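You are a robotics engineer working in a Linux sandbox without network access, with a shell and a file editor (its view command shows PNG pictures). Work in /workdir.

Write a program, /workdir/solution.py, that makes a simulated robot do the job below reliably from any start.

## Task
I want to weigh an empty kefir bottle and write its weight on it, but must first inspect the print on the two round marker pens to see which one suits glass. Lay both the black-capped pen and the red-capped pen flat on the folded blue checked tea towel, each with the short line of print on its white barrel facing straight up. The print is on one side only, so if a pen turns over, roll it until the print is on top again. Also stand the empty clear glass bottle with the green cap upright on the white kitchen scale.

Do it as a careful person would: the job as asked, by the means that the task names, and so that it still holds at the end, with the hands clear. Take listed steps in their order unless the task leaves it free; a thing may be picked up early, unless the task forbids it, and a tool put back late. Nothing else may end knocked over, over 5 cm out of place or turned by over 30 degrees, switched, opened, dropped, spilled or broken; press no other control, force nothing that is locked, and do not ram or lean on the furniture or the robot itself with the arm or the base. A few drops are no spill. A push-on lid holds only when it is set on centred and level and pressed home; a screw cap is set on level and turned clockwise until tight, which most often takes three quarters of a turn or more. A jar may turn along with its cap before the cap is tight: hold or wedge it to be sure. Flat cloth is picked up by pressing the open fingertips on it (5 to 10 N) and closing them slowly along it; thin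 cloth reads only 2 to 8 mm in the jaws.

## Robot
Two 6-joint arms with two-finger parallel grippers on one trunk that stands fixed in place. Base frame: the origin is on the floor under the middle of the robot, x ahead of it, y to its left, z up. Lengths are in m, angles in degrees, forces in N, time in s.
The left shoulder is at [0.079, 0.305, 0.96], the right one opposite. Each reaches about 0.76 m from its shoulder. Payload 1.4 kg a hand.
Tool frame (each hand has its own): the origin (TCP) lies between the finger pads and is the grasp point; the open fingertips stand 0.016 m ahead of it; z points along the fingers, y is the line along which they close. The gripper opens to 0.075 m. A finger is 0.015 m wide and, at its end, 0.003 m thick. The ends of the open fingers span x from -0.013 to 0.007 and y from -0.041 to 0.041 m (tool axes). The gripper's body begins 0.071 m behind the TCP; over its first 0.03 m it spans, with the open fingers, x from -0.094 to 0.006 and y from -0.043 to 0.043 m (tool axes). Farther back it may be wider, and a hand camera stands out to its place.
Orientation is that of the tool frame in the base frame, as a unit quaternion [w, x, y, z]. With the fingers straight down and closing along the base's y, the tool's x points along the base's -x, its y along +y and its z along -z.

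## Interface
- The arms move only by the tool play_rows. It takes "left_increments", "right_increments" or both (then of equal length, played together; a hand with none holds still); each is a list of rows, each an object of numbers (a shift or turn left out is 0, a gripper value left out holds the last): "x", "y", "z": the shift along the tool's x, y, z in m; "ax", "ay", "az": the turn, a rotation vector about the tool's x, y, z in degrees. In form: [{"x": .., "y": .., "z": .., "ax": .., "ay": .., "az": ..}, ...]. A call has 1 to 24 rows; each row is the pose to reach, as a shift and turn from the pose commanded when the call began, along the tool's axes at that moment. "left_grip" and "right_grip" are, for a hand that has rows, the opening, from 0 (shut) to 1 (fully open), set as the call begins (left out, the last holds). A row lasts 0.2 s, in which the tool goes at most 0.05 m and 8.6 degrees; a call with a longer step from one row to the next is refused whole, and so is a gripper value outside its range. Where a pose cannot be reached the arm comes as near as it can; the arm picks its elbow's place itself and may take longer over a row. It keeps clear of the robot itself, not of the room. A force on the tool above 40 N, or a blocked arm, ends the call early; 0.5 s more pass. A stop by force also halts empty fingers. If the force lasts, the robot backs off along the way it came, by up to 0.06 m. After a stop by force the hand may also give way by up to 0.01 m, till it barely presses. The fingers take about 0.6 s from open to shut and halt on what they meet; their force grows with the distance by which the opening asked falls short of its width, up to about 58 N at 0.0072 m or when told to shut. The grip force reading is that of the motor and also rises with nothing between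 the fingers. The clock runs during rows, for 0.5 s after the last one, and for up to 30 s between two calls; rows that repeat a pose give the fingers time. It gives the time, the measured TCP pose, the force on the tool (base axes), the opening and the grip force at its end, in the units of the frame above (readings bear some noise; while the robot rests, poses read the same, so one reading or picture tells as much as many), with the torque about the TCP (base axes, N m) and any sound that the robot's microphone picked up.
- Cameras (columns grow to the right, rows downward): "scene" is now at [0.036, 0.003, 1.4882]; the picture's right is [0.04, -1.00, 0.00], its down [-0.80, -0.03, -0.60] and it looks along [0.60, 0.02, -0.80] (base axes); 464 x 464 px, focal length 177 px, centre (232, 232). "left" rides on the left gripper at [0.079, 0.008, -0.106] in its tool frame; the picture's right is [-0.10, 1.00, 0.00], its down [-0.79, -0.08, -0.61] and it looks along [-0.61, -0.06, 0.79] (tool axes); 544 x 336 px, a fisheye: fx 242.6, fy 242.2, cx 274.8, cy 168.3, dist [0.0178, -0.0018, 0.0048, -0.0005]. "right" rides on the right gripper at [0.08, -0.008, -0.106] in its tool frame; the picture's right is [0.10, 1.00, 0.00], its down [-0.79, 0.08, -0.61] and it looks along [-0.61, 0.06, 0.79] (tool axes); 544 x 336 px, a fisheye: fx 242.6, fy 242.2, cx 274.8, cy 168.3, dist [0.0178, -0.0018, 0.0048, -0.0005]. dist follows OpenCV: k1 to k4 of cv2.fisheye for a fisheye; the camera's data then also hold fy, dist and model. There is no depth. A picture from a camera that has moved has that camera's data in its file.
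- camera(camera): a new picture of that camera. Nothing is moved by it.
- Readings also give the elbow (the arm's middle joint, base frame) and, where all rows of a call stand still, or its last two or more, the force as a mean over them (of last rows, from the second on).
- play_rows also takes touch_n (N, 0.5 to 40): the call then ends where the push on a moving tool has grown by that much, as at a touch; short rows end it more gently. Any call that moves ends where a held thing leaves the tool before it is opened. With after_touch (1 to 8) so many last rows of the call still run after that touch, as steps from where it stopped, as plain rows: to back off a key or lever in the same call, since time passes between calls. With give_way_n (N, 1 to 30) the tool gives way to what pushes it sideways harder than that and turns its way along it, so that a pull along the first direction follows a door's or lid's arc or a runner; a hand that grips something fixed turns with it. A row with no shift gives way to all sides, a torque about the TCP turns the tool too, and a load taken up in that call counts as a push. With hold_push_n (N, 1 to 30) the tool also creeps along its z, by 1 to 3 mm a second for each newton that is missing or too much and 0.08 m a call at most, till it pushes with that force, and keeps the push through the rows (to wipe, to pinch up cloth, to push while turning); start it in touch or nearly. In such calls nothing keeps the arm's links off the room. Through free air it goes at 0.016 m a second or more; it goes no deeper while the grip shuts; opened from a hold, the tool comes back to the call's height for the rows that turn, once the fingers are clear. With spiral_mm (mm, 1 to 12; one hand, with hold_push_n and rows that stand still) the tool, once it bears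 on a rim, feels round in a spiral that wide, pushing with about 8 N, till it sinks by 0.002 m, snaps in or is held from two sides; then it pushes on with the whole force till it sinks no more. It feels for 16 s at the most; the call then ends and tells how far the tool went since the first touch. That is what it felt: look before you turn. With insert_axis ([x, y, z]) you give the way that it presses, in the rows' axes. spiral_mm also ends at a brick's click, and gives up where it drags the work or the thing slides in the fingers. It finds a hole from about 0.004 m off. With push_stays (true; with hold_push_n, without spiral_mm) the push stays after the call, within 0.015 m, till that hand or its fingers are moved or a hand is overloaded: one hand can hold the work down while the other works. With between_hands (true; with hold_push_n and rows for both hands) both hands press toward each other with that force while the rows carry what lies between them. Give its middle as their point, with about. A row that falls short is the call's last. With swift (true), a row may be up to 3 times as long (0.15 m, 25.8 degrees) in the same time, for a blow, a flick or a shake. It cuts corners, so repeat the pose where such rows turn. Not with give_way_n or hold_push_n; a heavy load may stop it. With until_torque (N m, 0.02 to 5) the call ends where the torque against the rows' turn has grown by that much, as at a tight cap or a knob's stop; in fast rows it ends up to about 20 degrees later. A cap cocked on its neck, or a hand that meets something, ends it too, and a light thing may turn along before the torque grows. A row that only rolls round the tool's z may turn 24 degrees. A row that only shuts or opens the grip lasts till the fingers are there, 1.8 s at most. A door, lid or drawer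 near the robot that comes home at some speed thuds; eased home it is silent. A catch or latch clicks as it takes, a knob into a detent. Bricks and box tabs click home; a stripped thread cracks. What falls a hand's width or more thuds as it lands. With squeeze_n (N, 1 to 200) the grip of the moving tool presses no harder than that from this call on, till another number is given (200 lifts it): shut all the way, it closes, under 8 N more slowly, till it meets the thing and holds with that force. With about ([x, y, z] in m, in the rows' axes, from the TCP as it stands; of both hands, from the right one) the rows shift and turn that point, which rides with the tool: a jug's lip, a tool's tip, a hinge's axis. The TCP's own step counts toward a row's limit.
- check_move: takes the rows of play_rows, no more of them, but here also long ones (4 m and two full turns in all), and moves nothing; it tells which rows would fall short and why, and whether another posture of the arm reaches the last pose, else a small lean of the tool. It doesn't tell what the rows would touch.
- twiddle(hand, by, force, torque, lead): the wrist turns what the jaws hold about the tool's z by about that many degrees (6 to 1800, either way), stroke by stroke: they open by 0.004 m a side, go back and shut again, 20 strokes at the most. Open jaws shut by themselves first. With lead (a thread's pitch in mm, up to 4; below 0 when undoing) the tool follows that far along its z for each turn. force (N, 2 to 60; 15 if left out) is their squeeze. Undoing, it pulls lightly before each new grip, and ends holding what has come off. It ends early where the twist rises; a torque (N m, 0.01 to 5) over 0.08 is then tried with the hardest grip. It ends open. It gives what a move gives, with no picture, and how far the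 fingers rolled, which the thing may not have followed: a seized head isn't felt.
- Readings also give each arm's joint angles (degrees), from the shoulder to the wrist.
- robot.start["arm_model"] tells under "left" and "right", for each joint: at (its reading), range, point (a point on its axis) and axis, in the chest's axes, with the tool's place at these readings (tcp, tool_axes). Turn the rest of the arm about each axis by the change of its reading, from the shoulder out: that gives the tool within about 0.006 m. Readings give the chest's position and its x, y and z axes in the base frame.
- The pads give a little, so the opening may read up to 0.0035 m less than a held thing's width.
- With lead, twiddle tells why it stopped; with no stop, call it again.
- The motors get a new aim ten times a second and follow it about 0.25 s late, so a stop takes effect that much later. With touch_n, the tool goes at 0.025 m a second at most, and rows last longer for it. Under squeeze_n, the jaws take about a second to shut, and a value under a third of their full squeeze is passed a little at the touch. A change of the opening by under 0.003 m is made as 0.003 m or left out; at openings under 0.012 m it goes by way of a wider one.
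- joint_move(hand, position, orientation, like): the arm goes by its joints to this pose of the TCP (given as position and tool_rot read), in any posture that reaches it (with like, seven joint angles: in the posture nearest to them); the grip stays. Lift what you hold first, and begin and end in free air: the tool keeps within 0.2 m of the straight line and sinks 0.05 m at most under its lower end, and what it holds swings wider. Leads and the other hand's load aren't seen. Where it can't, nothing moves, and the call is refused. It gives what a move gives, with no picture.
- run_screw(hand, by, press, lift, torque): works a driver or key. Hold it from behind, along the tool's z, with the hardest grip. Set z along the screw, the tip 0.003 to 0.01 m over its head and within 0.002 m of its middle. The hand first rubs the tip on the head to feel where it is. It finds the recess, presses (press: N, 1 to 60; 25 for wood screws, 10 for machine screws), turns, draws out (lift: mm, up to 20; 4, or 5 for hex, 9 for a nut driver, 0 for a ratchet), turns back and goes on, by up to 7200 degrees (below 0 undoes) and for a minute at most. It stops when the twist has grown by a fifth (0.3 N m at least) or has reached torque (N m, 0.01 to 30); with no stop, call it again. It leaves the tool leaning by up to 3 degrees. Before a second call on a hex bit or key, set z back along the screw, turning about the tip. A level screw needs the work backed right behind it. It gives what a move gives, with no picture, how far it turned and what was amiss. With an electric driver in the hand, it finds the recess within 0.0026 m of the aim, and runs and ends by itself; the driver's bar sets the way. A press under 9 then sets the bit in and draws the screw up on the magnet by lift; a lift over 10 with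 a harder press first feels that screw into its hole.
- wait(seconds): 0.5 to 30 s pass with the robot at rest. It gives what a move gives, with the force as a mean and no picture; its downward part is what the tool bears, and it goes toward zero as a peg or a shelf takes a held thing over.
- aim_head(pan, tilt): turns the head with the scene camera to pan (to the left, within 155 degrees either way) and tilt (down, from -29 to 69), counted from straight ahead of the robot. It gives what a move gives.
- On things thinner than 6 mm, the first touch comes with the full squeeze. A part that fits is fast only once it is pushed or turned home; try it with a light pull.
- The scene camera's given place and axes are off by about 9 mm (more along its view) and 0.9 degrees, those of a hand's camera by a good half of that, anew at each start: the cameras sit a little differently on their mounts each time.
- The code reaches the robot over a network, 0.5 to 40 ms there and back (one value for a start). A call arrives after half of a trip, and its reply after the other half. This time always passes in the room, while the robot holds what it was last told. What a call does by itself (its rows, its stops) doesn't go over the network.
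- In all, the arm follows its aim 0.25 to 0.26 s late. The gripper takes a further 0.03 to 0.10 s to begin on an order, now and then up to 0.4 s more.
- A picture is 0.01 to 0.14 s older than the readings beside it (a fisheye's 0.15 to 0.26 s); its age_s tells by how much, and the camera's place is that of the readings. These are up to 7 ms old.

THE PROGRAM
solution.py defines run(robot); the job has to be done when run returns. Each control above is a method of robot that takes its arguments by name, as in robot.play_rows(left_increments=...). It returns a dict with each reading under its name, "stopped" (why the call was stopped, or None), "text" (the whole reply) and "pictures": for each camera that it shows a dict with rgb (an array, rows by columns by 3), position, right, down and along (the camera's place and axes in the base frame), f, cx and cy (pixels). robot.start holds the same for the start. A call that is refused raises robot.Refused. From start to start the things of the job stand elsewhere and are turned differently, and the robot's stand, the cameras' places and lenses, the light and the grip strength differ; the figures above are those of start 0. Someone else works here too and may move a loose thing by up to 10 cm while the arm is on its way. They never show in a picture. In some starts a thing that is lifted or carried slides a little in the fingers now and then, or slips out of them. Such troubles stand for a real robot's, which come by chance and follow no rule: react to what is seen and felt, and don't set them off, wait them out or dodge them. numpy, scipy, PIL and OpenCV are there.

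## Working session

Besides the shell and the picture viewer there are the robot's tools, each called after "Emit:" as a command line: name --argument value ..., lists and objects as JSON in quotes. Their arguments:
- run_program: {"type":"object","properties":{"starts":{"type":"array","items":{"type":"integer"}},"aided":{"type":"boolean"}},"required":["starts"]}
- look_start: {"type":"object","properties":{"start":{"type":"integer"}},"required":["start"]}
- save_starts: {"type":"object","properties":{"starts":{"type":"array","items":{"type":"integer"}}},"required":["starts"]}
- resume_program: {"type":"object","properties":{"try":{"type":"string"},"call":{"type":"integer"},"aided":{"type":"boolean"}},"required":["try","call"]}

Start 0 reads:
time_s: 0.0
left_position: [0.2929, 0.3767, 0.885]
left_tool_rot: [0.002, 0.004, 1.0, -0.002]
left_wrist_force: [0.3, -0.2, 0.2]
left_moment: [0.03, -0.01, 0.01]
left_opening: 0.0751
left_finger_force: 0.0
left_joint angles: [-15.5, 7.3, 0.0, 119.0, 53.6, 89.8, -16.0]
left_elbow: [0.112, 0.3141, 1.2221]
right_position: [0.293, -0.3775, 0.8843]
right_tool_rot: [0.002, -0.004, 1.0, -0.002]
right_wrist_force: [-0.1, 0.3, 0.0]
right_moment: [0.02, -0.01, 0.0]
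right_opening: 0.0751
right_finger_force: 0.0
right_joint angles: [-15.4, 7.3, 0.0, 119.1, 53.3, 90.2, -16.0]
right_elbow: [0.112, -0.314, 1.222]
chest position: [-0.0, 0.0001, 0.9599]
chest axes: [[1.0, 0.0, 0.0], [0.0, 1.0, 0.0], [0.0, 0.0, 1.0]]
head pan, tilt: [2.1, 52.8]
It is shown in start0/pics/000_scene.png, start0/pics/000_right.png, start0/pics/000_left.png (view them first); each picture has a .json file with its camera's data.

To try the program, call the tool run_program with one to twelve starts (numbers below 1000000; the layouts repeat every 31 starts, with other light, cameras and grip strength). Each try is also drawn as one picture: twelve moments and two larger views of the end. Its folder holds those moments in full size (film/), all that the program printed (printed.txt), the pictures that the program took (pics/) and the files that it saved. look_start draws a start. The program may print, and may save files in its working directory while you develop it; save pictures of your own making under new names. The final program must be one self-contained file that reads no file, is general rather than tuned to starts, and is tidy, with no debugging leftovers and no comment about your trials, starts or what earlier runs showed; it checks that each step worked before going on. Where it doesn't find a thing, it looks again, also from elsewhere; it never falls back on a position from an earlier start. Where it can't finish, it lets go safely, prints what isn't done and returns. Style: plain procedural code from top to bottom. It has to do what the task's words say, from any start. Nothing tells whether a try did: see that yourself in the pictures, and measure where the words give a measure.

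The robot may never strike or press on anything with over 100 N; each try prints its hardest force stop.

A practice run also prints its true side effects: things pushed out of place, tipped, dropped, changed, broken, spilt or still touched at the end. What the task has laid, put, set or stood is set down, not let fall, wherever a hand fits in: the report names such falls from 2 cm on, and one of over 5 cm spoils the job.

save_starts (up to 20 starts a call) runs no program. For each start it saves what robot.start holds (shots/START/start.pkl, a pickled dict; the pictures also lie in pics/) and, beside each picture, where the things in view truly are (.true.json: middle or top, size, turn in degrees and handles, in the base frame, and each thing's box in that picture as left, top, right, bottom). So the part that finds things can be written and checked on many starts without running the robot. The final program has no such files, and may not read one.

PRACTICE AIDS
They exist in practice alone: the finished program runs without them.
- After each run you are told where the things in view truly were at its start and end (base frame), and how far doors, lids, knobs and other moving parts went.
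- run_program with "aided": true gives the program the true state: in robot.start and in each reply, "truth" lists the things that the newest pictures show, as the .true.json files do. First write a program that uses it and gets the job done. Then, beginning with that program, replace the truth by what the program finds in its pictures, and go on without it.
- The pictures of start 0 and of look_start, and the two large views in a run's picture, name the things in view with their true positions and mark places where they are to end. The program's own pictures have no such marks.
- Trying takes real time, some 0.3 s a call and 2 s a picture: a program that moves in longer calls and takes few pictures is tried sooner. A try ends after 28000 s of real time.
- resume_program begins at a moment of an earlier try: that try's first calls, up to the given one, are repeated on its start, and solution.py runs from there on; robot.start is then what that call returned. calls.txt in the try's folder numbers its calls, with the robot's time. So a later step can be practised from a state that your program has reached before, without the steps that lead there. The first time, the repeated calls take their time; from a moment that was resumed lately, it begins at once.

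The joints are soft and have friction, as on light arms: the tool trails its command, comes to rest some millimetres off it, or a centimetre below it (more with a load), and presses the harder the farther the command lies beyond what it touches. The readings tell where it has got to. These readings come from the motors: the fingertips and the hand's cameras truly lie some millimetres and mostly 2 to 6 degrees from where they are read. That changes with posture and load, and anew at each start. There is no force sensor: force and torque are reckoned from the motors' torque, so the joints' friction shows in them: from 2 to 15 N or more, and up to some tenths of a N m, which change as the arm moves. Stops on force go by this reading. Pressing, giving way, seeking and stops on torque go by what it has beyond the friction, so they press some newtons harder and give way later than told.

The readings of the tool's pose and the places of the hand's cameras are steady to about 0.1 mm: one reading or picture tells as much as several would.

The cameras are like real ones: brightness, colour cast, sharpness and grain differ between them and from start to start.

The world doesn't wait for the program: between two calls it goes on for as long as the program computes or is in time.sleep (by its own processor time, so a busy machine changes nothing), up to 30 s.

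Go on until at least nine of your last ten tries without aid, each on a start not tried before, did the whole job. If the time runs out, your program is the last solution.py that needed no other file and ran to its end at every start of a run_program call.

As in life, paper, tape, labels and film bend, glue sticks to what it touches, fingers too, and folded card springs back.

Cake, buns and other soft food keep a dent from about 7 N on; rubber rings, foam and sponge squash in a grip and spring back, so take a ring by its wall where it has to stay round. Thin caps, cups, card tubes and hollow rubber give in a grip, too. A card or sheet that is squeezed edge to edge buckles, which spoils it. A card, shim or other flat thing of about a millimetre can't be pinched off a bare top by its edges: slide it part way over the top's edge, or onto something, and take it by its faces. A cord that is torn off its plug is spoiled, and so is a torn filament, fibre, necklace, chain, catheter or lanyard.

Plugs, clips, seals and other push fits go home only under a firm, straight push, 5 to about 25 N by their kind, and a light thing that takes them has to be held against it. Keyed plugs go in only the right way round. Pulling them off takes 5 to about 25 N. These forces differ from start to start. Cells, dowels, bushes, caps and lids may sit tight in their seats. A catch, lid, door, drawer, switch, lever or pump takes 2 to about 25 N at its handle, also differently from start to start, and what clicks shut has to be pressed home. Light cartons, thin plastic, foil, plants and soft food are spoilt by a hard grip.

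```bash
cd /workdir; ls -laR . | head -50; cat start0/pics/*.json; nproc; free -g; python3 -c "import cv2, scipy, numpy; print(cv2.__version__, scipy.__version__, numpy.__version__)"; pip list 2>/dev/null
```

```text
.:
total 16
drwxr-xr-x  4 agent agent 4096 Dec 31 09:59 .
drwxr-xr-x 22 root  root  4096 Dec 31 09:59 ..
drwxr-xr-x  2 agent agent 4096 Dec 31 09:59 pics
drwxr-xr-x  3 agent agent 4096 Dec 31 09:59 start0

./pics:
total 8
drwxr-xr-x 2 agent agent 4096 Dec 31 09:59 .
drwxr-xr-x 4 agent agent 4096 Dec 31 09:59 ..

./start0:
total 12
drwxr-xr-x 3 agent agent 4096 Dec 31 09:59 .
drwxr-xr-x 4 agent agent 4096 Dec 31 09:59 ..
drwxr-xr-x 2 agent agent 4096 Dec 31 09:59 pics

./start0/pics:
total 916
drwxr-xr-x 2 agent agent   4096 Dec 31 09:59 .
drwxr-xr-x 3 agent agent   4096 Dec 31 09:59 ..
-rw-r--r-- 1 agent agent    276 Jan  1  1970 000_left.json
-rw-r--r-- 1 agent agent 305905 Jan  1  1970 000_left.png
-rw-r--r-- 1 agent agent    277 Jan  1  1970 000_right.json
-rw-r--r-- 1 agent agent 262260 Jan  1  1970 000_right.png
-rw-r--r-- 1 agent agent    196 Jan  1  1970 000_scene.json
-rw-r--r-- 1 agent agent 342835 Jan  1  1970 000_scene.png
{"position": [0.2118, 0.385, 0.9915], "right": [0.1054, 0.9945, -0.0037], "down": [0.7859, -0.0811, 0.6131], "along": [0.6093, -0.0675, -0.7901], "f": 242.6, "cx": 274.8, "cy": 168.3, "fy": 242.2, "dist": [0.0178, -0.0018, 0.0048, -0.0005], "model": "fisheye", "age_s": 0.225}{"position": [0.2134, -0.3853, 0.9899], "right": [-0.1066, 0.9943, -0.0065], "down": [0.7853, 0.0882, 0.6129], "along": [0.6099, 0.0603, -0.7902], "f": 242.6, "cx": 274.8, "cy": 168.3, "fy": 242.2, "dist": [0.0178, -0.0018, 0.0048, -0.0005], "model": "fisheye", "age_s": 0.214}{"position": [0.036, 0.003, 1.4882], "right": [0.0361, -0.9993, 0.0], "down": [-0.7965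, -0.0288, -0.6039], "along": [0.6035, 0.0218, -0.7971], "f": 176.7, "cx": 232.0, "cy": 232.0, "age_s": 0.028}2
               total        used        free      shared  buff/cache   available
Mem:               3           0           3           0           0           3
Swap:              0           0           0
4.12.0 1.16.1 2.3.5
```

View /workdir/start0/pics/000_scene.png

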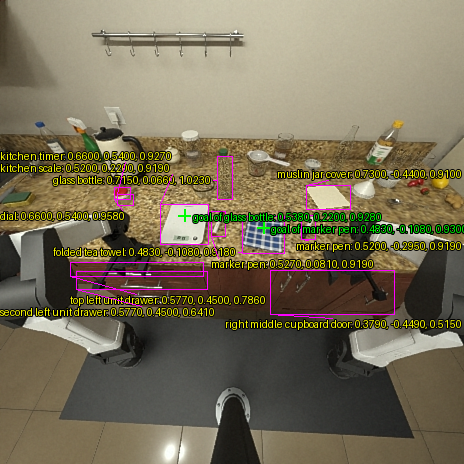

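View /workdir/start0/pics/000_right.png

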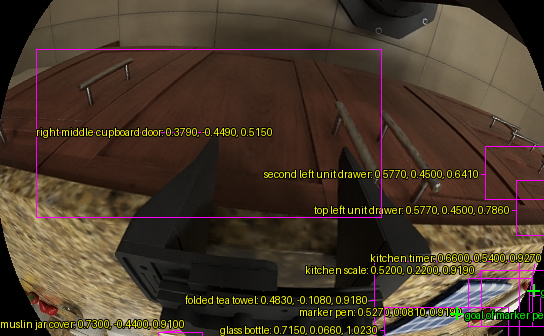

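View /workdir/start0/pics/000_left.png

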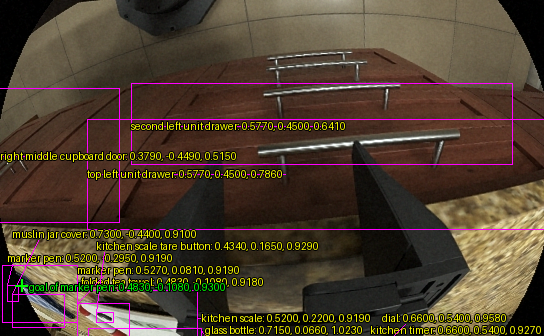

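Emit:
save_starts --starts '[0,1,2,3,4,5,6,7,8,9,10,11,12,13,14,15,16,17,18,19]'

```text
shots/0: start.pkl, pics/000_scene.true.json, pics/000_right.true.json, pics/000_left.true.json
shots/1: start.pkl, pics/000_scene.true.json, pics/000_right.true.json, pics/000_left.true.json
shots/2: start.pkl, pics/000_scene.true.json, pics/000_right.true.json, pics/000_left.true.json
shots/3: start.pkl, pics/000_scene.true.json, pics/000_right.true.json, pics/000_left.true.json
shots/4: start.pkl, pics/000_scene.true.json, pics/000_right.true.json, pics/000_left.true.json
shots/5: start.pkl, pics/000_scene.true.json, pics/000_right.true.json, pics/000_left.true.json
shots/6: start.pkl, pics/000_scene.true.json, pics/000_right.true.json, pics/000_left.true.json
shots/7: start.pkl, pics/000_scene.true.json, pics/000_right.true.json, pics/000_left.true.json
shots/8: start.pkl, pics/000_scene.true.json, pics/000_right.true.json, pics/000_left.true.json
shots/9: start.pkl, pics/000_scene.true.json, pics/000_right.true.json, pics/000_left.true.json
shots/10: start.pkl, pics/000_scene.true.json, pics/000_right.true.json, pics/000_left.true.json
shots/11: start.pkl, pics/000_scene.true.json, pics/000_right.true.json, pics/000_left.true.json
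shots/12: start.pkl, pics/000_scene.true.json, pics/000_right.true.json, pics/000_left.true.json
shots/13: start.pkl, pics/000_scene.true.json, pics/000_right.true.json, pics/000_left.true.json
shots/14: start.pkl, pics/000_scene.true.json, pics/000_right.true.json, pics/000_left.true.json
shots/15: start.pkl, pics/000_scene.true.json, pics/000_right.true.json, pics/000_left.true.json
shots/16: start.pkl, pics/000_scene.true.json, pics/000_right.true.json, pics/000_left.true.json
shots/17: start.pkl, pics/000_scene.true.json, pics/000_right.true.json, pics/000_left.true.json
shots/18: start.pkl, pics/000_scene.true.json, pics/000_right.true.json, pics/000_left.true.json
shots/19: start.pkl, pics/000_scene.true.json, pics/000_right.true.json, pics/000_left.true.json
```

```bash
cd /workdir; ls -R shots | head -30; cat shots/0/pics/*scene*.true.json; python3 -c "
import pickle
d=pickle.load(open('shots/0/start.pkl','rb'))
for k,v in d.items():
    if k!='pictures': print(k, ':', v)
for k,v in d['pictures'].items():
    print(k,{a:(b if a!='rgb' else b.shape) for a,b in v.items()})
"
```

```text
shots:
0
1
10
11
12
13
14
15
16
17
18
19
2
3
4
5
6
7
8
9

shots/0:
pics
start.pkl

shots/0/pics:
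000_left.json
000_left.png
000_left.true.json
{"time_s": 0.0, "things": [{"name": "marker pen", "centre": [0.52, -0.295, 0.919], "size": [0.135, 0.02, 0.018], "yaw": 150.0, "tilt": 0, "foot_top_z": [0.91, 0.928], "box": [301, 215, 315, 239]}, {"name": "folded tea towel", "centre": [0.483, -0.108, 0.918], "size": [0.158, 0.164, 0.017], "yaw": -101.0, "tilt": 0, "foot_top_z": [0.909, 0.927], "box": [242, 216, 284, 253]}, {"name": "marker pen", "centre": [0.527, 0.081, 0.919], "size": [0.135, 0.02, 0.018], "yaw": -12.0, "tilt": 0, "foot_top_z": [0.91, 0.928], "box": [211, 211, 225, 236]}, {"name": "glass bottle", "centre": [0.715, 0.066, 1.023], "size": [0.066, 0.066, 0.226], "yaw": -92.0, "tilt": 0, "foot_top_z": [0.91, 1.136], "box": [217, 156, 232, 199]}, {"name": "kitchen scale pan", "top": [0.538, 0.22, 0.928], "size": [0.146, 0.14], "yaw": -90.0}, {"name": "kitchen scale tare button", "centre": [0.434, 0.165, 0.929], "handles": [[0.434, 0.165, 0.931]], "moves": "slides", "axis": [0.0, 0.0, -1.0], "now": -0.0, "shut_open": [0.0, 0.002]}, {"name": "kitchen scale", "centre": [0.52, 0.22, 0.919], "size": [0.17, 0.22, 0.018], "yaw": -90.0, "tilt": 0, "foot_top_z": [0.91, 0.928], "box": [160, 204, 208, 244]}, {"name": "top left unit drawer", "centre": [0.577, 0.45, 0.786], "handles": [[0.332, 0.45, 0.804]], "moves": "slides", "axis": [-1.0, 0.0, 0.0], "now": 0.0, "shut_open": [0.0, 0.475], "box": [70, 262, 203, 276]}, {"name": "second left unit drawer", "centre": [0.577, 0.45, 0.641], "handles": [[0.332, 0.45, 0.659]], "moves": "slides", "axis": [-1.0, 0.0, 0.0], "now": 0.0, "shut_open": [0.0, 0.475], "box": [76, 271, 207, 289]}, {"name": "right middle cupboard door", "centre": [0.379, -0.449, 0.515], "handles": [[0.332, -0.286, 0.755]], "moves": "turns", "axis": [0.0, 0.0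, 1.0], "pivot": [0.37, -0.648, 0.514], "now": 0.0, "shut_open": [0.0, 108.0], "box": [270, 270, 394, 314]}, {"name": "kitchen timer", "centre": [0.66, 0.54, 0.927], "size": [0.062, 0.062, 0.034], "yaw": -80.0, "tilt": 0, "foot_top_z": [0.91, 0.944], "box": [117, 194, 133, 205]}, {"name": "dial", "centre": [0.66, 0.54, 0.958], "moves": "turns", "axis": [0.0, 0.0, -1.0], "pivot": [0.66, 0.54, 0.949], "now": 0.0, "shut_open": [0.0, 355.0], "box": [114, 187, 130, 199]}, {"name": "muslin jar cover", "centre": [0.73, -0.44, 0.91], "corners": [[0.825, -0.502, 0.91], [0.792, -0.345, 0.91], [0.635, -0.378, 0.91], [0.668, -0.535, 0.91]], "top_z": 0.91, "own_corners": [[0.635, -0.378, 0.91], [0.668, -0.535, 0.91], [0.825, -0.502, 0.91], [0.792, -0.345, 0.91]], "lies_open": 1.0, "box": [306, 185, 350, 209]}]}stopped : None
text : time_s: 0.0
left_position: [0.2929, 0.3767, 0.885]
left_tool_rot: [0.002, 0.004, 1.0, -0.002]
left_wrist_force: [0.3, -0.2, 0.2]
left_moment: [0.03, -0.01, 0.01]
left_opening: 0.0751
left_finger_force: 0.0
left_joint angles: [-15.5, 7.3, 0.0, 119.0, 53.6, 89.8, -16.0]
left_elbow: [0.112, 0.3141, 1.2221]
right_position: [0.293, -0.3775, 0.8843]
right_tool_rot: [0.002, -0.004, 1.0, -0.002]
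right_wrist_force: [-0.1, 0.3, 0.0]
right_moment: [0.02, -0.01, 0.0]
right_opening: 0.0751
right_finger_force: 0.0
right_joint angles: [-15.4, 7.3, 0.0, 119.1, 53.3, 90.2, -16.0]
right_elbow: [0.112, -0.314, 1.222]
chest position: [-0.0, 0.0001, 0.9599]
chest axes: [[1.0, 0.0, 0.0], [0.0, 1.0, 0.0], [0.0, 0.0, 1.0]]
head pan, tilt: [2.1, 52.8]
time_s : 0.0
left_position : [0.2929, 0.3767, 0.885]
left_tool_rot : [0.002, 0.004, 1.0, -0.002]
left_wrist_force : [0.3, -0.2, 0.2]
left_moment : [0.03, -0.01, 0.01]
left_opening : 0.0751
left_finger_force : 0.0
left_joint angles : [-15.5, 7.3, 0.0, 119.0, 53.6, 89.8, -16.0]
left_elbow : [0.112, 0.3141, 1.2221]
right_position : [0.293, -0.3775, 0.8843]
right_tool_rot : [0.002, -0.004, 1.0, -0.002]
right_wrist_force : [-0.1, 0.3, 0.0]
right_moment : [0.02, -0.01, 0.0]
right_opening : 0.0751
right_finger_force : 0.0
right_joint angles : [-15.4, 7.3, 0.0, 119.1, 53.3, 90.2, -16.0]
right_elbow : [0.112, -0.314, 1.222]
chest position : [-0.0, 0.0001, 0.9599]
chest axes : [[1.0, 0.0, 0.0], [0.0, 1.0, 0.0], [0.0, 0.0, 1.0]]
head pan, tilt : [2.1, 52.8]
arm_model : {'left': {'at': [-15.53, 7.28, 0.0, 118.99, 53.58, 89.8, -15.97], 'range': [[-148.0, 173.0], [-88.0, 118.0], [0.0, 0.0], [2.0, 175.0], [-88.0, 88.0], [2.0, 178.0], [-118.0, 118.0]], 'point': [[0.06, 0.3, -0.0409], [0.0793, 0.3053, 0.0], [0.0793, 0.3053, 0.0], [0.1115, 0.3143, 0.2619], [0.336, 0.3767, 0.1653], [0.3743, 0.3874, 0.0914], [0.3363, 0.3767, 0.056]], 'axis': [[0.0, 0.0, -1.0], [-0.2678, 0.9635, 0.0], [0.0, 0.0, 0.0], [-0.2678, 0.9635, 0.0], [-0.2678, 0.9635, 0.0], [0.9635, 0.2678, 0.0025], [-0.0034, 0.0027, 1.0]], 'slides': [False, False, False, False, False, False, False], 'tcp': [0.2928, 0.3767, -0.0752], 'tool_axes': [[-1.0, 0.0077, -0.0034], [0.0077, 1.0, -0.0027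], [0.0034, -0.0027, -1.0]]}, 'right': {'at': [-15.43, 7.27, 0.0, 119.1, 53.33, 90.23, -15.97], 'range': [[-148.0, 173.0], [-88.0, 118.0], [0.0, 0.0], [2.0, 175.0], [-88.0, 88.0], [2.0, 178.0], [-118.0, 118.0]], 'point': [[0.06, -0.3, -0.0409], [0.0793, -0.3053, 0.0], [0.0793, -0.3053, 0.0], [0.1115, -0.3142, 0.2619], [0.336, -0.3762, 0.1649], [0.3744, -0.3868, 0.0911], [0.3365, -0.3765, 0.0556]], 'axis': [[0.0, 0.0, 1.0], [0.2661, 0.9639, 0.0], [0.0, 0.0, 0.0], [0.2661, 0.9639, 0.0], [0.2661, 0.9639, 0.0], [-0.9639, 0.2661, -0.0052], [0.004, -0.0052, -1.0]], 'slides': [False, False, False, False, False, False, False], 'tcp': [0.293, -0.3776, -0.0756], 'tool_axes': [[-1.0, -0.0094, -0.0039], [-0.0094, 0.9999, -0.0052], [0.004, -0.0052, -1.0]]}}
scene {'position': array([0.036 , 0.003 , 1.4882]), 'right': array([ 0.0361, -0.9993,  0.    ]), 'down': array([-0.7965, -0.0288, -0.6039]), 'along': array([ 0.6035,  0.0218, -0.7971]), 'f': 176.7, 'cx': 232.0, 'cy': 232.0, 'age_s': 0.028, 'rgb': (464, 464, 3)}
right {'position': array([ 0.2134, -0.3853,  0.9899]), 'right': array([-0.1066,  0.9943, -0.0065]), 'down': array([0.7853, 0.0882, 0.6129]), 'along': array([ 0.6099,  0.0603, -0.7902]), 'f': 242.6, 'cx': 274.8, 'cy': 168.3, 'fy': 242.2, 'dist': array([ 0.0178, -0.0018,  0.0048, -0.0005]), 'model': 'fisheye', 'age_s': 0.214, 'rgb': (336, 544, 3)}
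left {'position': array([0.2118, 0.385 , 0.9915]), 'right': array([ 0.1054,  0.9945, -0.0037]), 'down': array([ 0.7859, -0.0811,  0.6131]), 'along': array([ 0.6093, -0.0675, -0.7901]), 'f': 242.6, 'cx': 274.8, 'cy': 168.3, 'fy': 242.2, 'dist': array([ 0.0178, -0.0018,  0.0048, -0.0005]), 'model': 'fisheye', 'age_s': 0.225, 'rgb': (336, 544, 3)}
```

Emit:
save_starts --starts '[20,21,22,23,24,25,26,27,28,29,30,31,32,33,34,35,36,37,38,39]'

```text
shots/20: start.pkl, pics/000_scene.true.json, pics/000_right.true.json, pics/000_left.true.json
shots/21: start.pkl, pics/000_scene.true.json, pics/000_right.true.json, pics/000_left.true.json
shots/22: start.pkl, pics/000_scene.true.json, pics/000_right.true.json, pics/000_left.true.json
shots/23: start.pkl, pics/000_scene.true.json, pics/000_right.true.json, pics/000_left.true.json
shots/24: start.pkl, pics/000_scene.true.json, pics/000_right.true.json, pics/000_left.true.json
shots/25: start.pkl, pics/000_scene.true.json, pics/000_right.true.json, pics/000_left.true.json
shots/26: start.pkl, pics/000_scene.true.json, pics/000_right.true.json, pics/000_left.true.json
shots/27: start.pkl, pics/000_scene.true.json, pics/000_right.true.json, pics/000_left.true.json
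shots/28: start.pkl, pics/000_scene.true.json, pics/000_right.true.json, pics/000_left.true.json
shots/29: start.pkl, pics/000_scene.true.json, pics/000_right.true.json, pics/000_left.true.json
shots/30: start.pkl, pics/000_scene.true.json, pics/000_right.true.json, pics/000_left.true.json
shots/31: start.pkl, pics/000_scene.true.json, pics/000_right.true.json, pics/000_left.true.json
shots/32: start.pkl, pics/000_scene.true.json, pics/000_right.true.json, pics/000_left.true.json
shots/33: start.pkl, pics/000_scene.true.json, pics/000_right.true.json, pics/000_left.true.json
shots/34: start.pkl, pics/000_scene.true.json, pics/000_right.true.json, pics/000_left.true.json
shots/35: start.pkl, pics/000_scene.true.json, pics/000_right.true.json, pics/000_left.true.json
shots/36: start.pkl, pics/000_scene.true.json, pics/000_right.true.json, pics/000_left.true.json
shots/37: start.pkl, pics/000_scene.true.json, pics/000_right.true.json, pics/000_left.true.json
shots/38: start.pkl, pics/000_scene.true.json, pics/000_right.true.json, pics/000_left.true.json
shots/39: start.pkl, pics/000_scene.true.json, pics/000_right.true.json, pics/000_left.true.json
```

```bash
cd /workdir; cat > tab.py <<'E'
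import json,pickle,sys,os
for s in sorted(map(int,os.listdir('shots'))):
    d=pickle.load(open(f'shots/{s}/start.pkl','rb'))
    t=json.load(open(f'shots/{s}/pics/000_scene.true.json'))['things']
    print('==',s,'head',d['head pan, tilt'],'chest',d['chest position'],'L',d['left_position'],'f',d['pictures']['scene']['f'],d['pictures']['scene']['position'])
    for x in t:
        if 'drawer' in x['name'] or 'door' in x['name'] or 'dial' in x['name']: continue
        print('   ',x['name'],x.get('centre',x.get('top')),x.get('size'),x.get('yaw'),x.get('tilt'),x.get('foot_top_z'))
E
python3 tab.py | head -150
```

```text
== 0 head [2.1, 52.8] chest [-0.0, 0.0001, 0.9599] L [0.2929, 0.3767, 0.885] f 176.7 [0.036  0.003  1.4882]
    marker pen [0.52, -0.295, 0.919] [0.135, 0.02, 0.018] 150.0 0 [0.91, 0.928]
    folded tea towel [0.483, -0.108, 0.918] [0.158, 0.164, 0.017] -101.0 0 [0.909, 0.927]
    marker pen [0.527, 0.081, 0.919] [0.135, 0.02, 0.018] -12.0 0 [0.91, 0.928]
    glass bottle [0.715, 0.066, 1.023] [0.066, 0.066, 0.226] -92.0 0 [0.91, 1.136]
    kitchen scale pan [0.538, 0.22, 0.928] [0.146, 0.14] -90.0 None None
    kitchen scale tare button [0.434, 0.165, 0.929] None None None None
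    kitchen scale [0.52, 0.22, 0.919] [0.17, 0.22, 0.018] -90.0 0 [0.91, 0.928]
    kitchen timer [0.66, 0.54, 0.927] [0.062, 0.062, 0.034] -80.0 0 [0.91, 0.944]
    muslin jar cover [0.73, -0.44, 0.91] None None None None
== 1 head [-3.6, 44.4] chest [-0.0001, 0.0, 0.9601] L [0.294, 0.3748, 0.8862] f 175.6 [ 0.0448 -0.0057  1.501 ]
    marker pen [0.573, -0.304, 0.919] [0.135, 0.02, 0.018] 140.0 0 [0.91, 0.928]
    folded tea towel [0.45, -0.116, 0.918] [0.158, 0.164, 0.017] 61.0 0 [0.909, 0.927]
    marker pen [0.435, 0.088, 0.919] [0.135, 0.02, 0.018] -167.0 0 [0.91, 0.928]
    glass bottle [0.615, 0.059, 1.023] [0.066, 0.066, 0.226] 27.0 0 [0.91, 1.136]
    kitchen scale pan [0.538, 0.22, 0.928] [0.146, 0.14] -90.0 None None
    kitchen scale tare button [0.434, 0.165, 0.929] None None None None
    kitchen scale [0.52, 0.22, 0.919] [0.17, 0.22, 0.018] -90.0 0 [0.91, 0.928]
    kitchen timer [0.66, 0.54, 0.927] [0.062, 0.062, 0.034] -80.0 0 [0.91, 0.944]
    muslin jar cover [0.73, -0.44, 0.91] None None None None
== 2 head [-1.2, 48.5] chest [-0.0001, 0.0, 0.9598] L [0.3067, 0.3001, 0.8854] f 187.1 [ 0.0409 -0.0017  1.4947]
    marker pen [0.553, -0.259, 0.919] [0.135, 0.02, 0.018] 141.0 0 [0.91, 0.928]
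    folded tea towel [0.479, -0.057, 0.918] [0.158, 0.164, 0.017] -120.0 0 [0.909, 0.927]
    marker pen [0.483, 0.129, 0.919] [0.135, 0.02, 0.018] -180.0 0 [0.91, 0.928]
    glass bottle [0.706, 0.049, 1.023] [0.066, 0.066, 0.226] 18.0 0 [0.91, 1.136]
    kitchen scale pan [0.588, 0.27, 0.928] [0.146, 0.14] -90.0 None None
    kitchen scale [0.57, 0.27, 0.919] [0.17, 0.22, 0.018] -90.0 0 [0.91, 0.928]
== 3 head [-11.6, 46.0] chest [0.0001, -0.0, 0.9599] L [0.3057, 0.2979, 0.8847] f 204.3 [ 0.0415 -0.0179  1.4984]
    marker pen [0.482, -0.401, 0.919] [0.135, 0.02, 0.018] -156.0 0 [0.91, 0.928]
    folded tea towel [0.614, -0.146, 0.918] [0.158, 0.164, 0.017] 27.0 0 [0.909, 0.927]
    marker pen [0.459, -0.023, 0.919] [0.135, 0.02, 0.018] 101.0 0 [0.91, 0.928]
    glass bottle [0.7, 0.02, 1.023] [0.066, 0.066, 0.226] -90.0 0 [0.91, 1.136]
    kitchen scale pan [0.588, 0.17, 0.928] [0.146, 0.14] -90.0 None None
    kitchen scale tare button [0.484, 0.115, 0.929] None None None None
    kitchen scale [0.57, 0.17, 0.919] [0.17, 0.22, 0.018] -90.0 0 [0.91, 0.928]
    wooden spoon [0.47, -0.9, 0.918] [0.299, 0.048, 0.016] -90.0 0 [0.91, 0.926]
    kitchen timer [0.71, 0.49, 0.927] [0.062, 0.062, 0.034] -80.0 0 [0.91, 0.944]
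== 4 head [-11.9, 49.6] chest [0.0, 0.0001, 0.96] L [0.3055, 0.3001, 0.8846] f 201.4 [ 0.0378 -0.0177  1.4929]
    marker pen [0.518, -0.318, 0.919] [0.135, 0.02, 0.018] 156.0 0 [0.91, 0.928]
    folded tea towel [0.502, -0.161, 0.918] [0.158, 0.164, 0.017] 176.0 0 [0.909, 0.927]
    marker pen [0.471, 0.018, 0.919] [0.135, 0.02, 0.018] 36.0 0 [0.91, 0.928]
    glass bottle [0.726, -0.048, 1.023] [0.066, 0.066, 0.226] 89.0 0 [0.91, 1.136]
    kitchen scale pan [0.588, 0.17, 0.928] [0.146, 0.14] -90.0 None None
    kitchen scale tare button [0.484, 0.115, 0.929] None None None None
    kitchen scale [0.57, 0.17, 0.919] [0.17, 0.22, 0.018] -90.0 0 [0.91, 0.928]
    kitchen timer [0.71, 0.49, 0.927] [0.062, 0.062, 0.034] -80.0 0 [0.91, 0.944]
== 5 head [-9.4, 48.8] chest [0.0001, 0.0001, 0.96] L [0.2928, 0.3754, 0.8843] f 217.3 [ 0.0393 -0.0141  1.494 ]
    marker pen [0.503, -0.386, 0.919] [0.135, 0.02, 0.018] 24.0 0 [0.91, 0.928]
    folded tea towel [0.433, -0.106, 0.918] [0.158, 0.164, 0.017] -119.0 0 [0.909, 0.927]
    marker pen [0.511, 0.049, 0.919] [0.135, 0.02, 0.018] 168.0 0 [0.91, 0.928]
    glass bottle [0.659, -0.095, 1.023] [0.066, 0.066, 0.226] -124.0 0 [0.91, 1.136]
    kitchen scale pan [0.538, 0.17, 0.928] [0.146, 0.14] -90.0 None None
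    kitchen scale tare button [0.434, 0.115, 0.929] None None None None
    kitchen scale [0.52, 0.17, 0.919] [0.17, 0.22, 0.018] -90.0 0 [0.91, 0.928]
    kitchen timer [0.66, 0.49, 0.927] [0.062, 0.062, 0.034] -80.0 0 [0.91, 0.944]
== 6 head [4.1, 44.4] chest [-0.0001, 0.0, 0.9599] L [0.3054, 0.2997, 0.8848] f 184.4 [0.0447 0.0064 1.501 ]
    marker pen [0.465, -0.225, 0.919] [0.135, 0.02, 0.018] -138.0 0 [0.91, 0.928]
    folded tea towel [0.494, -0.021, 0.918] [0.158, 0.164, 0.017] -59.0 0 [0.909, 0.927]
    marker pen [0.483, 0.137, 0.919] [0.135, 0.02, 0.018] -173.0 0 [0.91, 0.928]
    glass bottle [0.722, 0.088, 1.023] [0.066, 0.066, 0.226] 84.0 0 [0.91, 1.136]
    kitchen scale pan [0.588, 0.27, 0.928] [0.146, 0.14] -90.0 None None
    kitchen scale tare button [0.484, 0.215, 0.929] None None None None
    kitchen scale [0.57, 0.27, 0.919] [0.17, 0.22, 0.018] -90.0 0 [0.91, 0.928]
== 7 head [-3.3, 36.5] chest [0.0, -0.0, 0.9601] L [0.3064, 0.3005, 1.0332] f 182.4 [ 0.0514 -0.0057  1.514 ]
    marker pen [0.524, -0.344, 0.919] [0.135, 0.02, 0.018] -70.0 0 [0.91, 0.928]
    folded tea towel [0.512, -0.054, 0.918] [0.158, 0.164, 0.017] -168.0 0 [0.909, 0.927]
    marker pen [0.483, 0.123, 0.919] [0.135, 0.02, 0.018] -38.0 0 [0.91, 0.928]
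    glass bottle [0.685, 0.044, 1.023] [0.066, 0.066, 0.226] -17.0 0 [0.91, 1.136]
    kitchen scale pan [0.538, 0.27, 0.928] [0.146, 0.14] -90.0 None None
    kitchen scale tare button [0.434, 0.215, 0.929] None None None None
    kitchen scale [0.52, 0.27, 0.919] [0.17, 0.22, 0.018] -90.0 0 [0.91, 0.928]
    wooden spoon [0.42, -0.8, 0.918] [0.299, 0.048, 0.016] -90.0 0 [0.91, 0.926]
    small glass bowl [0.73, 0.22, 0.939] [0.112, 0.109, 0.059] -90.0 0 [0.91, 0.969]
== 8 head [-8.6, 49.8] chest [-0.0003, 0.0001, 0.9599] L [0.3062, 0.3025, 0.885] f 202.0 [ 0.0385 -0.0128  1.4926]
    marker pen [0.529, -0.387, 0.919] [0.135, 0.02, 0.018] 115.0 0 [0.91, 0.928]
    folded tea towel [0.548, -0.185, 0.918] [0.158, 0.164, 0.017] -54.0 0 [0.909, 0.927]
    marker pen [0.531, 0.004, 0.919] [0.135, 0.02, 0.018] -11.0 0 [0.91, 0.928]
    glass bottle [0.752, -0.066, 1.023] [0.066, 0.066, 0.226] 84.0 0 [0.91, 1.136]
    kitchen scale pan [0.588, 0.17, 0.928] [0.146, 0.14] -90.0 None None
    kitchen scale tare button [0.484, 0.115, 0.929] None None None None
    kitchen scale [0.57, 0.17, 0.919] [0.17, 0.22, 0.018] -90.0 0 [0.91, 0.928]
    wooden spoon [0.47, -0.9, 0.918] [0.299, 0.048, 0.016] -90.0 0 [0.91, 0.926]
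    kitchen timer [0.71, 0.49, 0.927] [0.062, 0.062, 0.034] -80.0 0 [0.91, 0.944]
== 9 head [-0.7, 41.6] chest [-0.0, 0.0, 0.96] L [0.3115, 0.3024, 1.034] f 212.7 [ 4.7400e-02 -1.1000e-03  1.5054e+00]
    marker pen [0.397, -0.209, 0.919] [0.135, 0.02, 0.018] -129.0 0 [0.91, 0.928]
    folded tea towel [0.57, -0.113, 0.918] [0.158, 0.164, 0.017] -5.0 0 [0.909, 0.927]
    marker pen [0.4, 0.086, 0.919] [0.135, 0.02, 0.018] 160.0 0 [0.91, 0.928]
    glass bottle [0.589, 0.059, 1.023] [0.066, 0.066, 0.226] -72.0 0 [0.91, 1.136]
    kitchen scale pan [0.538, 0.22, 0.928] [0.146, 0.14] -90.0 None None
    kitchen scale tare button [0.434, 0.165, 0.929] None None None None
    kitchen scale [0.52, 0.22, 0.919] [0.17, 0.22, 0.018] -90.0 0 [0.91, 0.928]
    green bottle cap [0.589, 0.059, 1.131] [0.036, 0.036, 0.016] -72.0 0 [1.123, 1.139]
    kitchen timer [0.66, 0.54, 0.927] [0.062, 0.062, 0.034] -80.0 0 [0.91, 0.944]
== 10 head [-5.9, 40.1] chest [0.0001, 0.0, 0.9599] L [0.3056, 0.3008, 0.8854] f 199.5 [ 0.0483 -0.0098  1.508 ]
    marker pen [0.606, -0.311, 0.919] [0.135, 0.02, 0.018] -13.0 0 [0.91, 0.928]
    folded tea towel [0.571, -0.095, 0.918] [0.158, 0.164, 0.017] -158.0 0 [0.909, 0.927]
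    marker pen [0.456, 0.095, 0.919] [0.135, 0.02, 0.018] 167.0 0 [0.91, 0.928]
    glass bottle [0.725, 0.004, 1.023] [0.066, 0.066, 0.226] -98.0 0 [0.91, 1.136]
    kitchen scale pan [0.588, 0.22, 0.928] [0.146, 0.14] -90.0 None None
    kitchen scale tare button [0.484, 0.165, 0.929] None None None None
    kitchen scale [0.57, 0.22, 0.919] [0.17, 0.22, 0.018] -90.0 0 [0.91, 0.928]
== 11 head [-2.1, 37.1] chest [-0.0002, 0.0, 0.96] L [0.3027, 0.3006, 0.8892] f 181.9 [ 0.0511 -0.0035  1.513 ]
    marker pen [0.551, -0.369, 0.919] [0.135, 0.02, 0.018] 144.0 0 [0.91, 0.928]
    folded tea towel [0.527, -0.168, 0.918] [0.158, 0.164, 0.017] -66.0 0 [0.909, 0.927]
    marker pen [0.576, 0.006, 0.919] [0.135, 0.02, 0.018] -17.0 0 [0.91, 0.928]
    glass bottle [0.712, -0.111, 1.023] [0.066, 0.066, 0.226] -11.0 0 [0.91, 1.136]
    kitchen scale pan [0.588, 0.17, 0.928] [0.146, 0.14] -90.0 None None
    kitchen scale tare button [0.484, 0.115, 0.929] None None None None
    kitchen scale [0.57, 0.17, 0.919] [0.17, 0.22, 0.018] -90.0 0 [0.91, 0.928]
    wooden spoon [0.47, -0.9, 0.918] [0.299, 0.048, 0.016] -90.0 0 [0.91, 0.926]
== 12 head [4.8, 39.3] chest [0.0003, -0.0001, 0.96] L [0.2931, 0.3782, 0.8849] f 202.3 [0.0491 0.008  1.5093]
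    marker pen [0.489, -0.26, 0.919] [0.135, 0.02, 0.018] -13.0 0 [0.91, 0.928]
    folded tea towel [0.471, -0.043, 0.918] [0.158, 0.164, 0.017] -80.0 0 [0.909, 0.927]
    marker pen [0.487, 0.1, 0.919] [0.135, 0.02, 0.018] -167.0 0 [0.91, 0.928]
    glass bottle [0.693, 0.008, 1.023] [0.066, 0.066, 0.226] -159.0 0 [0.91, 1.136]
    kitchen scale pan [0.538, 0.27, 0.928] [0.146, 0.14] -90.0 None None
    kitchen scale tare button [0.434, 0.215, 0.929] None None None None
    kitchen scale [0.52, 0.27, 0.919] [0.17, 0.22, 0.018] -90.0 0 [0.91, 0.928]
    kitchen timer [0.66, 0.59, 0.927] [0.062, 0.062, 0.034] -80.0 0 [0.91, 0.944]
    muslin jar cover [0.73, -0.39, 0.91] None None None None
== 13 head [-3.6, 40.2] chest [0.0, 0.0002, 0.9601] L [0.2948, 0.2428, 0.8925] f 186.9 [ 0.0484 -0.006   1.5077]
    marker pen [0.516, -0.353, 0.919] [0.135, 0.02, 0.018] -6.0 0 [0.91, 0.928]
    folded tea towel [0.485, -0.117, 0.918] [0.158, 0.164, 0.017] -83.0 0 [0.909, 0.927]
    marker pen [0.489, 0.05, 0.919] [0.135, 0.02, 0.018] -166.0 0 [0.91, 0.928]
    glass bottle [0.661, 0.033, 1.023] [0.066, 0.066, 0.226] 138.0 0 [0.91, 1.136]
    kitchen scale pan [0.538, 0.22, 0.928] [0.146, 0.14] -90.0 None None
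    kitchen scale [0.52, 0.22, 0.919] [0.17, 0.22, 0.018] -90.0 0 [0.91, 0.928]
    muslin jar cover [0.73, -0.44, 0.91] None None None None
    small glass bowl [0.73, 0.17, 0.939] [0.112, 0.109, 0.059] -90.0 0 [0.91, 0.969]
== 14 head [-10.5, 41.7] chest [0.0, -0.0002, 0.9601] L [0.3055, 0.3, 1.0333] f 190.3 [ 0.0458 -0.017   1.5053]
    marker pen [0.489, -0.383, 0.919] [0.135, 0.02, 0.018] 134.0 0 [0.91, 0.928]
    folded tea towel [0.476, -0.167, 0.918] [0.158, 0.164, 0.017] -64.0 0 [0.909, 0.927]
    marker pen [0.528, 0.016, 0.919] [0.135, 0.02, 0.018] 162.0 0 [0.91, 0.928]
    glass bottle [0.662, -0.038, 1.023] [0.066, 0.066, 0.226] -20.0 0 [0.91, 1.136]
    kitchen scale pan [0.538, 0.17, 0.928] [0.146, 0.14] -90.0 None None
    kitchen scale tare button [0.434, 0.115, 0.929] None None None None
    kitchen scale [0.52, 0.17, 0.919] [0.17, 0.22, 0.018] -90.0 0 [0.91, 0.928]
    kitchen timer [0.66, 0.49, 0.927] [0.062, 0.062, 0.034] -80.0 0 [0.91, 0.944]
== 15 head [2.5, 42.3] chest [-0.0001, -0.0, 0.96] L [0.3062, 0.3024, 1.0334] f 192.2 [0.0468 0.004  1.5043]
    marker pen [0.491, -0.297, 0.919] [0.135, 0.02, 0.018] 27.0 0 [0.91, 0.928]
    folded tea towel [0.423, -0.089, 0.918] [0.158, 0.164, 0.017] -39.0 0 [0.909, 0.927]
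    marker pen [0.55, 0.075, 0.919] [0.135, 0.02, 0.018] 12.0 0 [0.91, 0.928]
    glass bottle [0.679, -0.016, 1.023] [0.066, 0.066, 0.226] 95.0 0 [0.91, 1.136]
    kitchen scale pan [0.538, 0.22, 0.928] [0.146, 0.14] -90.0 None None
    kitchen scale tare button [0.434, 0.165, 0.929] None None None None
    kitchen scale [0.52, 0.22, 0.919] [0.17, 0.22, 0.018] -90.0 0 [0.91, 0.928]
    kitchen timer [0.66, 0.54, 0.927] [0.062, 0.062, 0.034] -80.0 0 [0.91, 0.944]
== 16 head [0.1, 48.7] chest [-0.0, 0.0, 0.9599] L [0.3058, 0.3003, 0.8849] f 192.9 [4.0600e-02 2.0000e-04 1.4943e+00]
    marker pen [0.552, -0.337, 0.919] [0.135, 0.02, 0.018] -117.0 0 [0.91, 0.928]
    folded tea towel [0.575, -0.141, 0.918] [0.158, 0.164, 0.017] -152.0 0 [0.909, 0.927]Traceback (most recent call last):
  File "/workdir/tab.py", line 5, in <module>
    print('==',s,'head',d['head pan, tilt'],'chest',d['chest position'],'L',d['left_position'],'f',d['pictures']['scene']['f'],d['pictures']['scene']['position'])
    ~~~~~^^^^^^^^^^^^^^^^^^^^^^^^^^^^^^^^^^^^^^^^^^^^^^^^^^^^^^^^^^^^^^^^^^^^^^^^^^^^^^^^^^^^^^^^^^^^^^^^^^^^^^^^^^^^^^^^^^^^^^^^^^^^^^^^^^^^^^^^^^^^^^^^^^^^^^^^^
BrokenPipeError: [Errno 32] Broken pipe
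```

```bash
cd /workdir; cat > tab.py <<'E'
import json,pickle,sys,os
for s in sorted(map(int,os.listdir('shots'))):
    d=pickle.load(open(f'shots/{s}/start.pkl','rb'))
    t=json.load(open(f'shots/{s}/pics/000_scene.true.json'))['things']
    o=f"{s:2d} L{d['left_position'][1]:.2f},{d['left_position'][2]:.2f} R{d['right_position'][1]:.2f},{d['right_position'][2]:.2f} "
    ex=[]
    for x in t:
        n=x['name']
        if 'drawer' in n or 'door' in n or 'dial' in n or 'button' in n or 'pan' in n: continue
        c=x['centre']
        if n in('marker pen','folded tea towel','glass bottle','kitchen scale'):
            o+=f"{n.split()[-1][:3]}({c[0]:.2f},{c[1]:+.2f},{x['yaw']:+4.0f}) "
        else: ex.append(f"{n.split()[-1]}({c[0]:.2f},{c[1]:+.2f})")
    print(o,' '.join(ex))
E
python3 tab.py
cat > mont.py <<'E'
import pickle,sys,cv2,numpy as np
ss=list(map(int,sys.argv[2:]))
ims=[]
for s in ss:
    d=pickle.load(open(f'shots/{s}/start.pkl','rb'))
    p=d['pictures']['scene']
    def pr(P):
        v=np.array(P)-p['position'];z=v@p['along']
        return p['cx']+p['f']*(v@p['right'])/z,p['cy']+p['f']*(v@p['down'])/z
    u,v=pr([0.6,0,0.93]);u=int(u);v=int(v)
    im=p['rgb'][max(v-90,0):max(v-90,0)+160,u-130:u+130]
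    im=cv2.resize(im,None,fx=3,fy=3,interpolation=cv2.INTER_CUBIC)
    cv2.putText(im,str(s),(5,25),0,1,(255,255,0),2)
    ims.append(im)
rows=[np.hstack(ims[i:i+2]) for i in range(0,len(ims),2)]
cv2.imwrite(sys.argv[1],np.vstack(rows)[:,:,::-1])
E
mkdir -p v; python3 mont.py v/m1.png 0 1 2 3 4 5;python3 mont.py v/m2.png 7 9 13 31 32 33
```

```text
 0 L0.38,0.89 R-0.38,0.88 pen(0.52,-0.29,+150) tow(0.48,-0.11,-101) pen(0.53,+0.08, -12) bot(0.71,+0.07, -92) sca(0.52,+0.22, -90)  timer(0.66,+0.54) cover(0.73,-0.44)
 1 L0.37,0.89 R-0.38,0.88 pen(0.57,-0.30,+140) tow(0.45,-0.12, +61) pen(0.43,+0.09,-167) bot(0.61,+0.06, +27) sca(0.52,+0.22, -90)  timer(0.66,+0.54) cover(0.73,-0.44)
 2 L0.30,0.89 R-0.30,0.88 pen(0.55,-0.26,+141) tow(0.48,-0.06,-120) pen(0.48,+0.13,-180) bot(0.71,+0.05, +18) sca(0.57,+0.27, -90)  
 3 L0.30,0.88 R-0.56,0.89 pen(0.48,-0.40,-156) tow(0.61,-0.15, +27) pen(0.46,-0.02,+101) bot(0.70,+0.02, -90) sca(0.57,+0.17, -90)  spoon(0.47,-0.90) timer(0.71,+0.49)
 4 L0.30,0.88 R-0.30,0.88 pen(0.52,-0.32,+156) tow(0.50,-0.16,+176) pen(0.47,+0.02, +36) bot(0.73,-0.05, +89) sca(0.57,+0.17, -90)  timer(0.71,+0.49)
 5 L0.38,0.88 R-0.38,0.88 pen(0.50,-0.39, +24) tow(0.43,-0.11,-119) pen(0.51,+0.05,+168) bot(0.66,-0.10,-124) sca(0.52,+0.17, -90)  timer(0.66,+0.49)
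 6 L0.30,0.88 R-0.30,0.88 pen(0.47,-0.23,-138) tow(0.49,-0.02, -59) pen(0.48,+0.14,-173) bot(0.72,+0.09, +84) sca(0.57,+0.27, -90)  
 7 L0.30,1.03 R-0.46,1.03 pen(0.52,-0.34, -70) tow(0.51,-0.05,-168) pen(0.48,+0.12, -38) bot(0.69,+0.04, -17) sca(0.52,+0.27, -90)  spoon(0.42,-0.80) bowl(0.73,+0.22)
 8 L0.30,0.89 R-0.57,0.89 pen(0.53,-0.39,+115) tow(0.55,-0.18, -54) pen(0.53,+0.00, -11) bot(0.75,-0.07, +84) sca(0.57,+0.17, -90)  spoon(0.47,-0.90) timer(0.71,+0.49)
 9 L0.30,1.03 R-0.46,1.03 pen(0.40,-0.21,-129) tow(0.57,-0.11,  -5) pen(0.40,+0.09,+160) bot(0.59,+0.06, -72) sca(0.52,+0.22, -90)  cap(0.59,+0.06) timer(0.66,+0.54)
10 L0.30,0.89 R-0.30,0.88 pen(0.61,-0.31, -13) tow(0.57,-0.10,-158) pen(0.46,+0.10,+167) bot(0.72,+0.00, -98) sca(0.57,+0.22, -90)  
11 L0.30,0.89 R-0.57,0.89 pen(0.55,-0.37,+144) tow(0.53,-0.17, -66) pen(0.58,+0.01, -17) bot(0.71,-0.11, -11) sca(0.57,+0.17, -90)  spoon(0.47,-0.90)
12 L0.38,0.88 R-0.38,0.88 pen(0.49,-0.26, -13) tow(0.47,-0.04, -80) pen(0.49,+0.10,-167) bot(0.69,+0.01,-159) sca(0.52,+0.27, -90)  timer(0.66,+0.59) cover(0.73,-0.39)
13 L0.24,0.89 R-0.38,0.89 pen(0.52,-0.35,  -6) tow(0.48,-0.12, -83) pen(0.49,+0.05,-166) bot(0.66,+0.03,+138) sca(0.52,+0.22, -90)  cover(0.73,-0.44) bowl(0.73,+0.17)
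14 L0.30,1.03 R-0.46,1.03 pen(0.49,-0.38,+134) tow(0.48,-0.17, -64) pen(0.53,+0.02,+162) bot(0.66,-0.04, -20) sca(0.52,+0.17, -90)  timer(0.66,+0.49)
15 L0.30,1.03 R-0.46,1.03 pen(0.49,-0.30, +27) tow(0.42,-0.09, -39) pen(0.55,+0.07, +12) bot(0.68,-0.02, +95) sca(0.52,+0.22, -90)  timer(0.66,+0.54)
16 L0.30,0.88 R-0.30,0.88 pen(0.55,-0.34,-117) tow(0.57,-0.14,-152) pen(0.56,+0.13,  +9) bot(0.73,+0.10, +61) sca(0.57,+0.27, -90)  
17 L0.30,1.03 R-0.46,1.03 pen(0.47,-0.34, -50) tow(0.45,-0.10,-111) pen(0.54,+0.09,-169) bot(0.73,+0.06, -27) sca(0.52,+0.22, -90)  timer(0.66,+0.54)
18 L0.30,0.89 R-0.56,0.89 pen(0.53,-0.35,+157) tow(0.60,-0.15,+111) pen(0.51,-0.00, +18) bot(0.74,+0.00, -92) sca(0.57,+0.17, -90)  spoon(0.47,-0.90) timer(0.71,+0.49)
19 L0.30,1.03 R-0.46,1.03 pen(0.52,-0.29,+130) tow(0.44,-0.07,+143) pen(0.48,+0.14,  +4) bot(0.64,+0.09,-161) sca(0.47,+0.27, -90)  bowl(0.68,+0.22) spoon(0.37,-0.80) cap(0.64,+0.09) timer(0.61,+0.59)
20 L0.30,1.03 R-0.46,1.03 pen(0.50,-0.40,+115) tow(0.49,-0.19,-119) pen(0.42,+0.08, -25) bot(0.72,+0.03,+137) sca(0.52,+0.22, -90)  timer(0.66,+0.54)
21 L0.38,0.88 R-0.38,0.88 pen(0.51,-0.32,+173) tow(0.53,-0.14, -98) pen(0.48,+0.02,+149) bot(0.73,-0.07,-149) sca(0.52,+0.17, -90)  timer(0.66,+0.49)
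22 L0.30,0.88 R-0.30,0.88 pen(0.54,-0.37,+140) tow(0.62,-0.16, +16) pen(0.48,+0.07, -16) bot(0.61,+0.02, +61) sca(0.57,+0.22, -90)  
23 L0.38,0.89 R-0.38,0.88 pen(0.47,-0.38,+106) tow(0.54,-0.15, -74) pen(0.45,+0.03, +15) bot(0.65,+0.02, -90) sca(0.52,+0.17, -90)  timer(0.66,+0.49)
24 L0.30,0.89 R-0.30,0.88 pen(0.56,-0.25,-111) tow(0.49,-0.04,+160) pen(0.52,+0.11,  -7) bot(0.75,-0.00,-176) sca(0.57,+0.27, -90)  
25 L0.30,0.88 R-0.56,0.89 pen(0.47,-0.38,+135) tow(0.55,-0.17,+112) pen(0.54,+0.02,  -7) bot(0.71,-0.01,+127) sca(0.57,+0.17, -90)  spoon(0.47,-0.90) timer(0.71,+0.49)
26 L0.30,1.03 R-0.46,1.03 pen(0.49,-0.30,-106) tow(0.57,-0.10, -23) pen(0.51,+0.09, -10) bot(0.72,+0.00, -83) sca(0.52,+0.22, -90)  timer(0.66,+0.54)
27 L0.30,1.03 R-0.46,1.03 pen(0.60,-0.27,-134) tow(0.48,-0.07, +53) pen(0.40,+0.09,  +0) bot(0.65,-0.01,+103) sca(0.52,+0.22, -90)  timer(0.66,+0.54)
28 L0.30,1.03 R-0.46,1.03 pen(0.49,-0.38,+115) tow(0.52,-0.15, +65) pen(0.50,-0.00,-165) bot(0.72,-0.07,-114) sca(0.52,+0.17, -90)  timer(0.66,+0.49)
29 L0.30,1.03 R-0.46,1.03 pen(0.55,-0.28,+171) tow(0.42,-0.11, +94) pen(0.48,+0.07,-162) bot(0.67,+0.04,+129) sca(0.52,+0.22, -90)  timer(0.66,+0.54)
30 L0.30,1.03 R-0.46,1.03 pen(0.43,-0.23, -26) tow(0.51,-0.00, -73) pen(0.38,+0.19, +91) bot(0.77,+0.15, +53) sca(0.52,+0.32, -90)  spoon(0.42,-0.75) bowl(0.73,+0.27)
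31 L0.30,1.03 R-0.46,1.03 pen(0.52,-0.29,+150) tow(0.48,-0.11,-101) pen(0.53,+0.08, -12) bot(0.71,+0.07, -92) sca(0.52,+0.22, -90)  timer(0.66,+0.54)
32 L0.38,0.88 R-0.38,0.88 pen(0.57,-0.30,+140) tow(0.45,-0.12, +61) pen(0.43,+0.09,-167) bot(0.61,+0.06, +27) sca(0.52,+0.22, -90)  timer(0.66,+0.54) cover(0.73,-0.44)
33 L0.30,0.89 R-0.30,0.88 pen(0.55,-0.26,+141) tow(0.48,-0.06,-120) pen(0.48,+0.13,-180) bot(0.71,+0.05, +18) sca(0.57,+0.27, -90)  
34 L0.30,0.88 R-0.56,0.89 pen(0.48,-0.40,-156) tow(0.61,-0.15, +27) pen(0.46,-0.02,+101) bot(0.70,+0.02, -90) sca(0.57,+0.17, -90)  spoon(0.47,-0.90) timer(0.71,+0.49)
35 L0.30,0.88 R-0.30,0.88 pen(0.52,-0.32,+156) tow(0.50,-0.16,+176) pen(0.47,+0.02, +36) bot(0.73,-0.05, +89) sca(0.57,+0.17, -90)  timer(0.71,+0.49)
36 L0.30,1.03 R-0.46,1.03 pen(0.50,-0.39, +24) tow(0.43,-0.11,-119) pen(0.51,+0.05,+168) bot(0.66,-0.10,-124) sca(0.52,+0.17, -90)  timer(0.66,+0.49)
37 L0.30,0.89 R-0.30,0.88 pen(0.47,-0.23,-138) tow(0.49,-0.02, -59) pen(0.48,+0.14,-173) bot(0.72,+0.09, +84) sca(0.57,+0.27, -90)  
38 L0.46,1.03 R-0.38,0.88 pen(0.52,-0.34, -70) tow(0.51,-0.05,-168) pen(0.48,+0.12, -38) bot(0.69,+0.04, -17) sca(0.52,+0.27, -90)  cover(0.73,-0.39)
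39 L0.30,0.89 R-0.57,0.89 pen(0.53,-0.39,+115) tow(0.55,-0.18, -54) pen(0.53,+0.00, -11) bot(0.75,-0.07, +84) sca(0.57,+0.17, -90)  spoon(0.47,-0.90) timer(0.71,+0.49)
```

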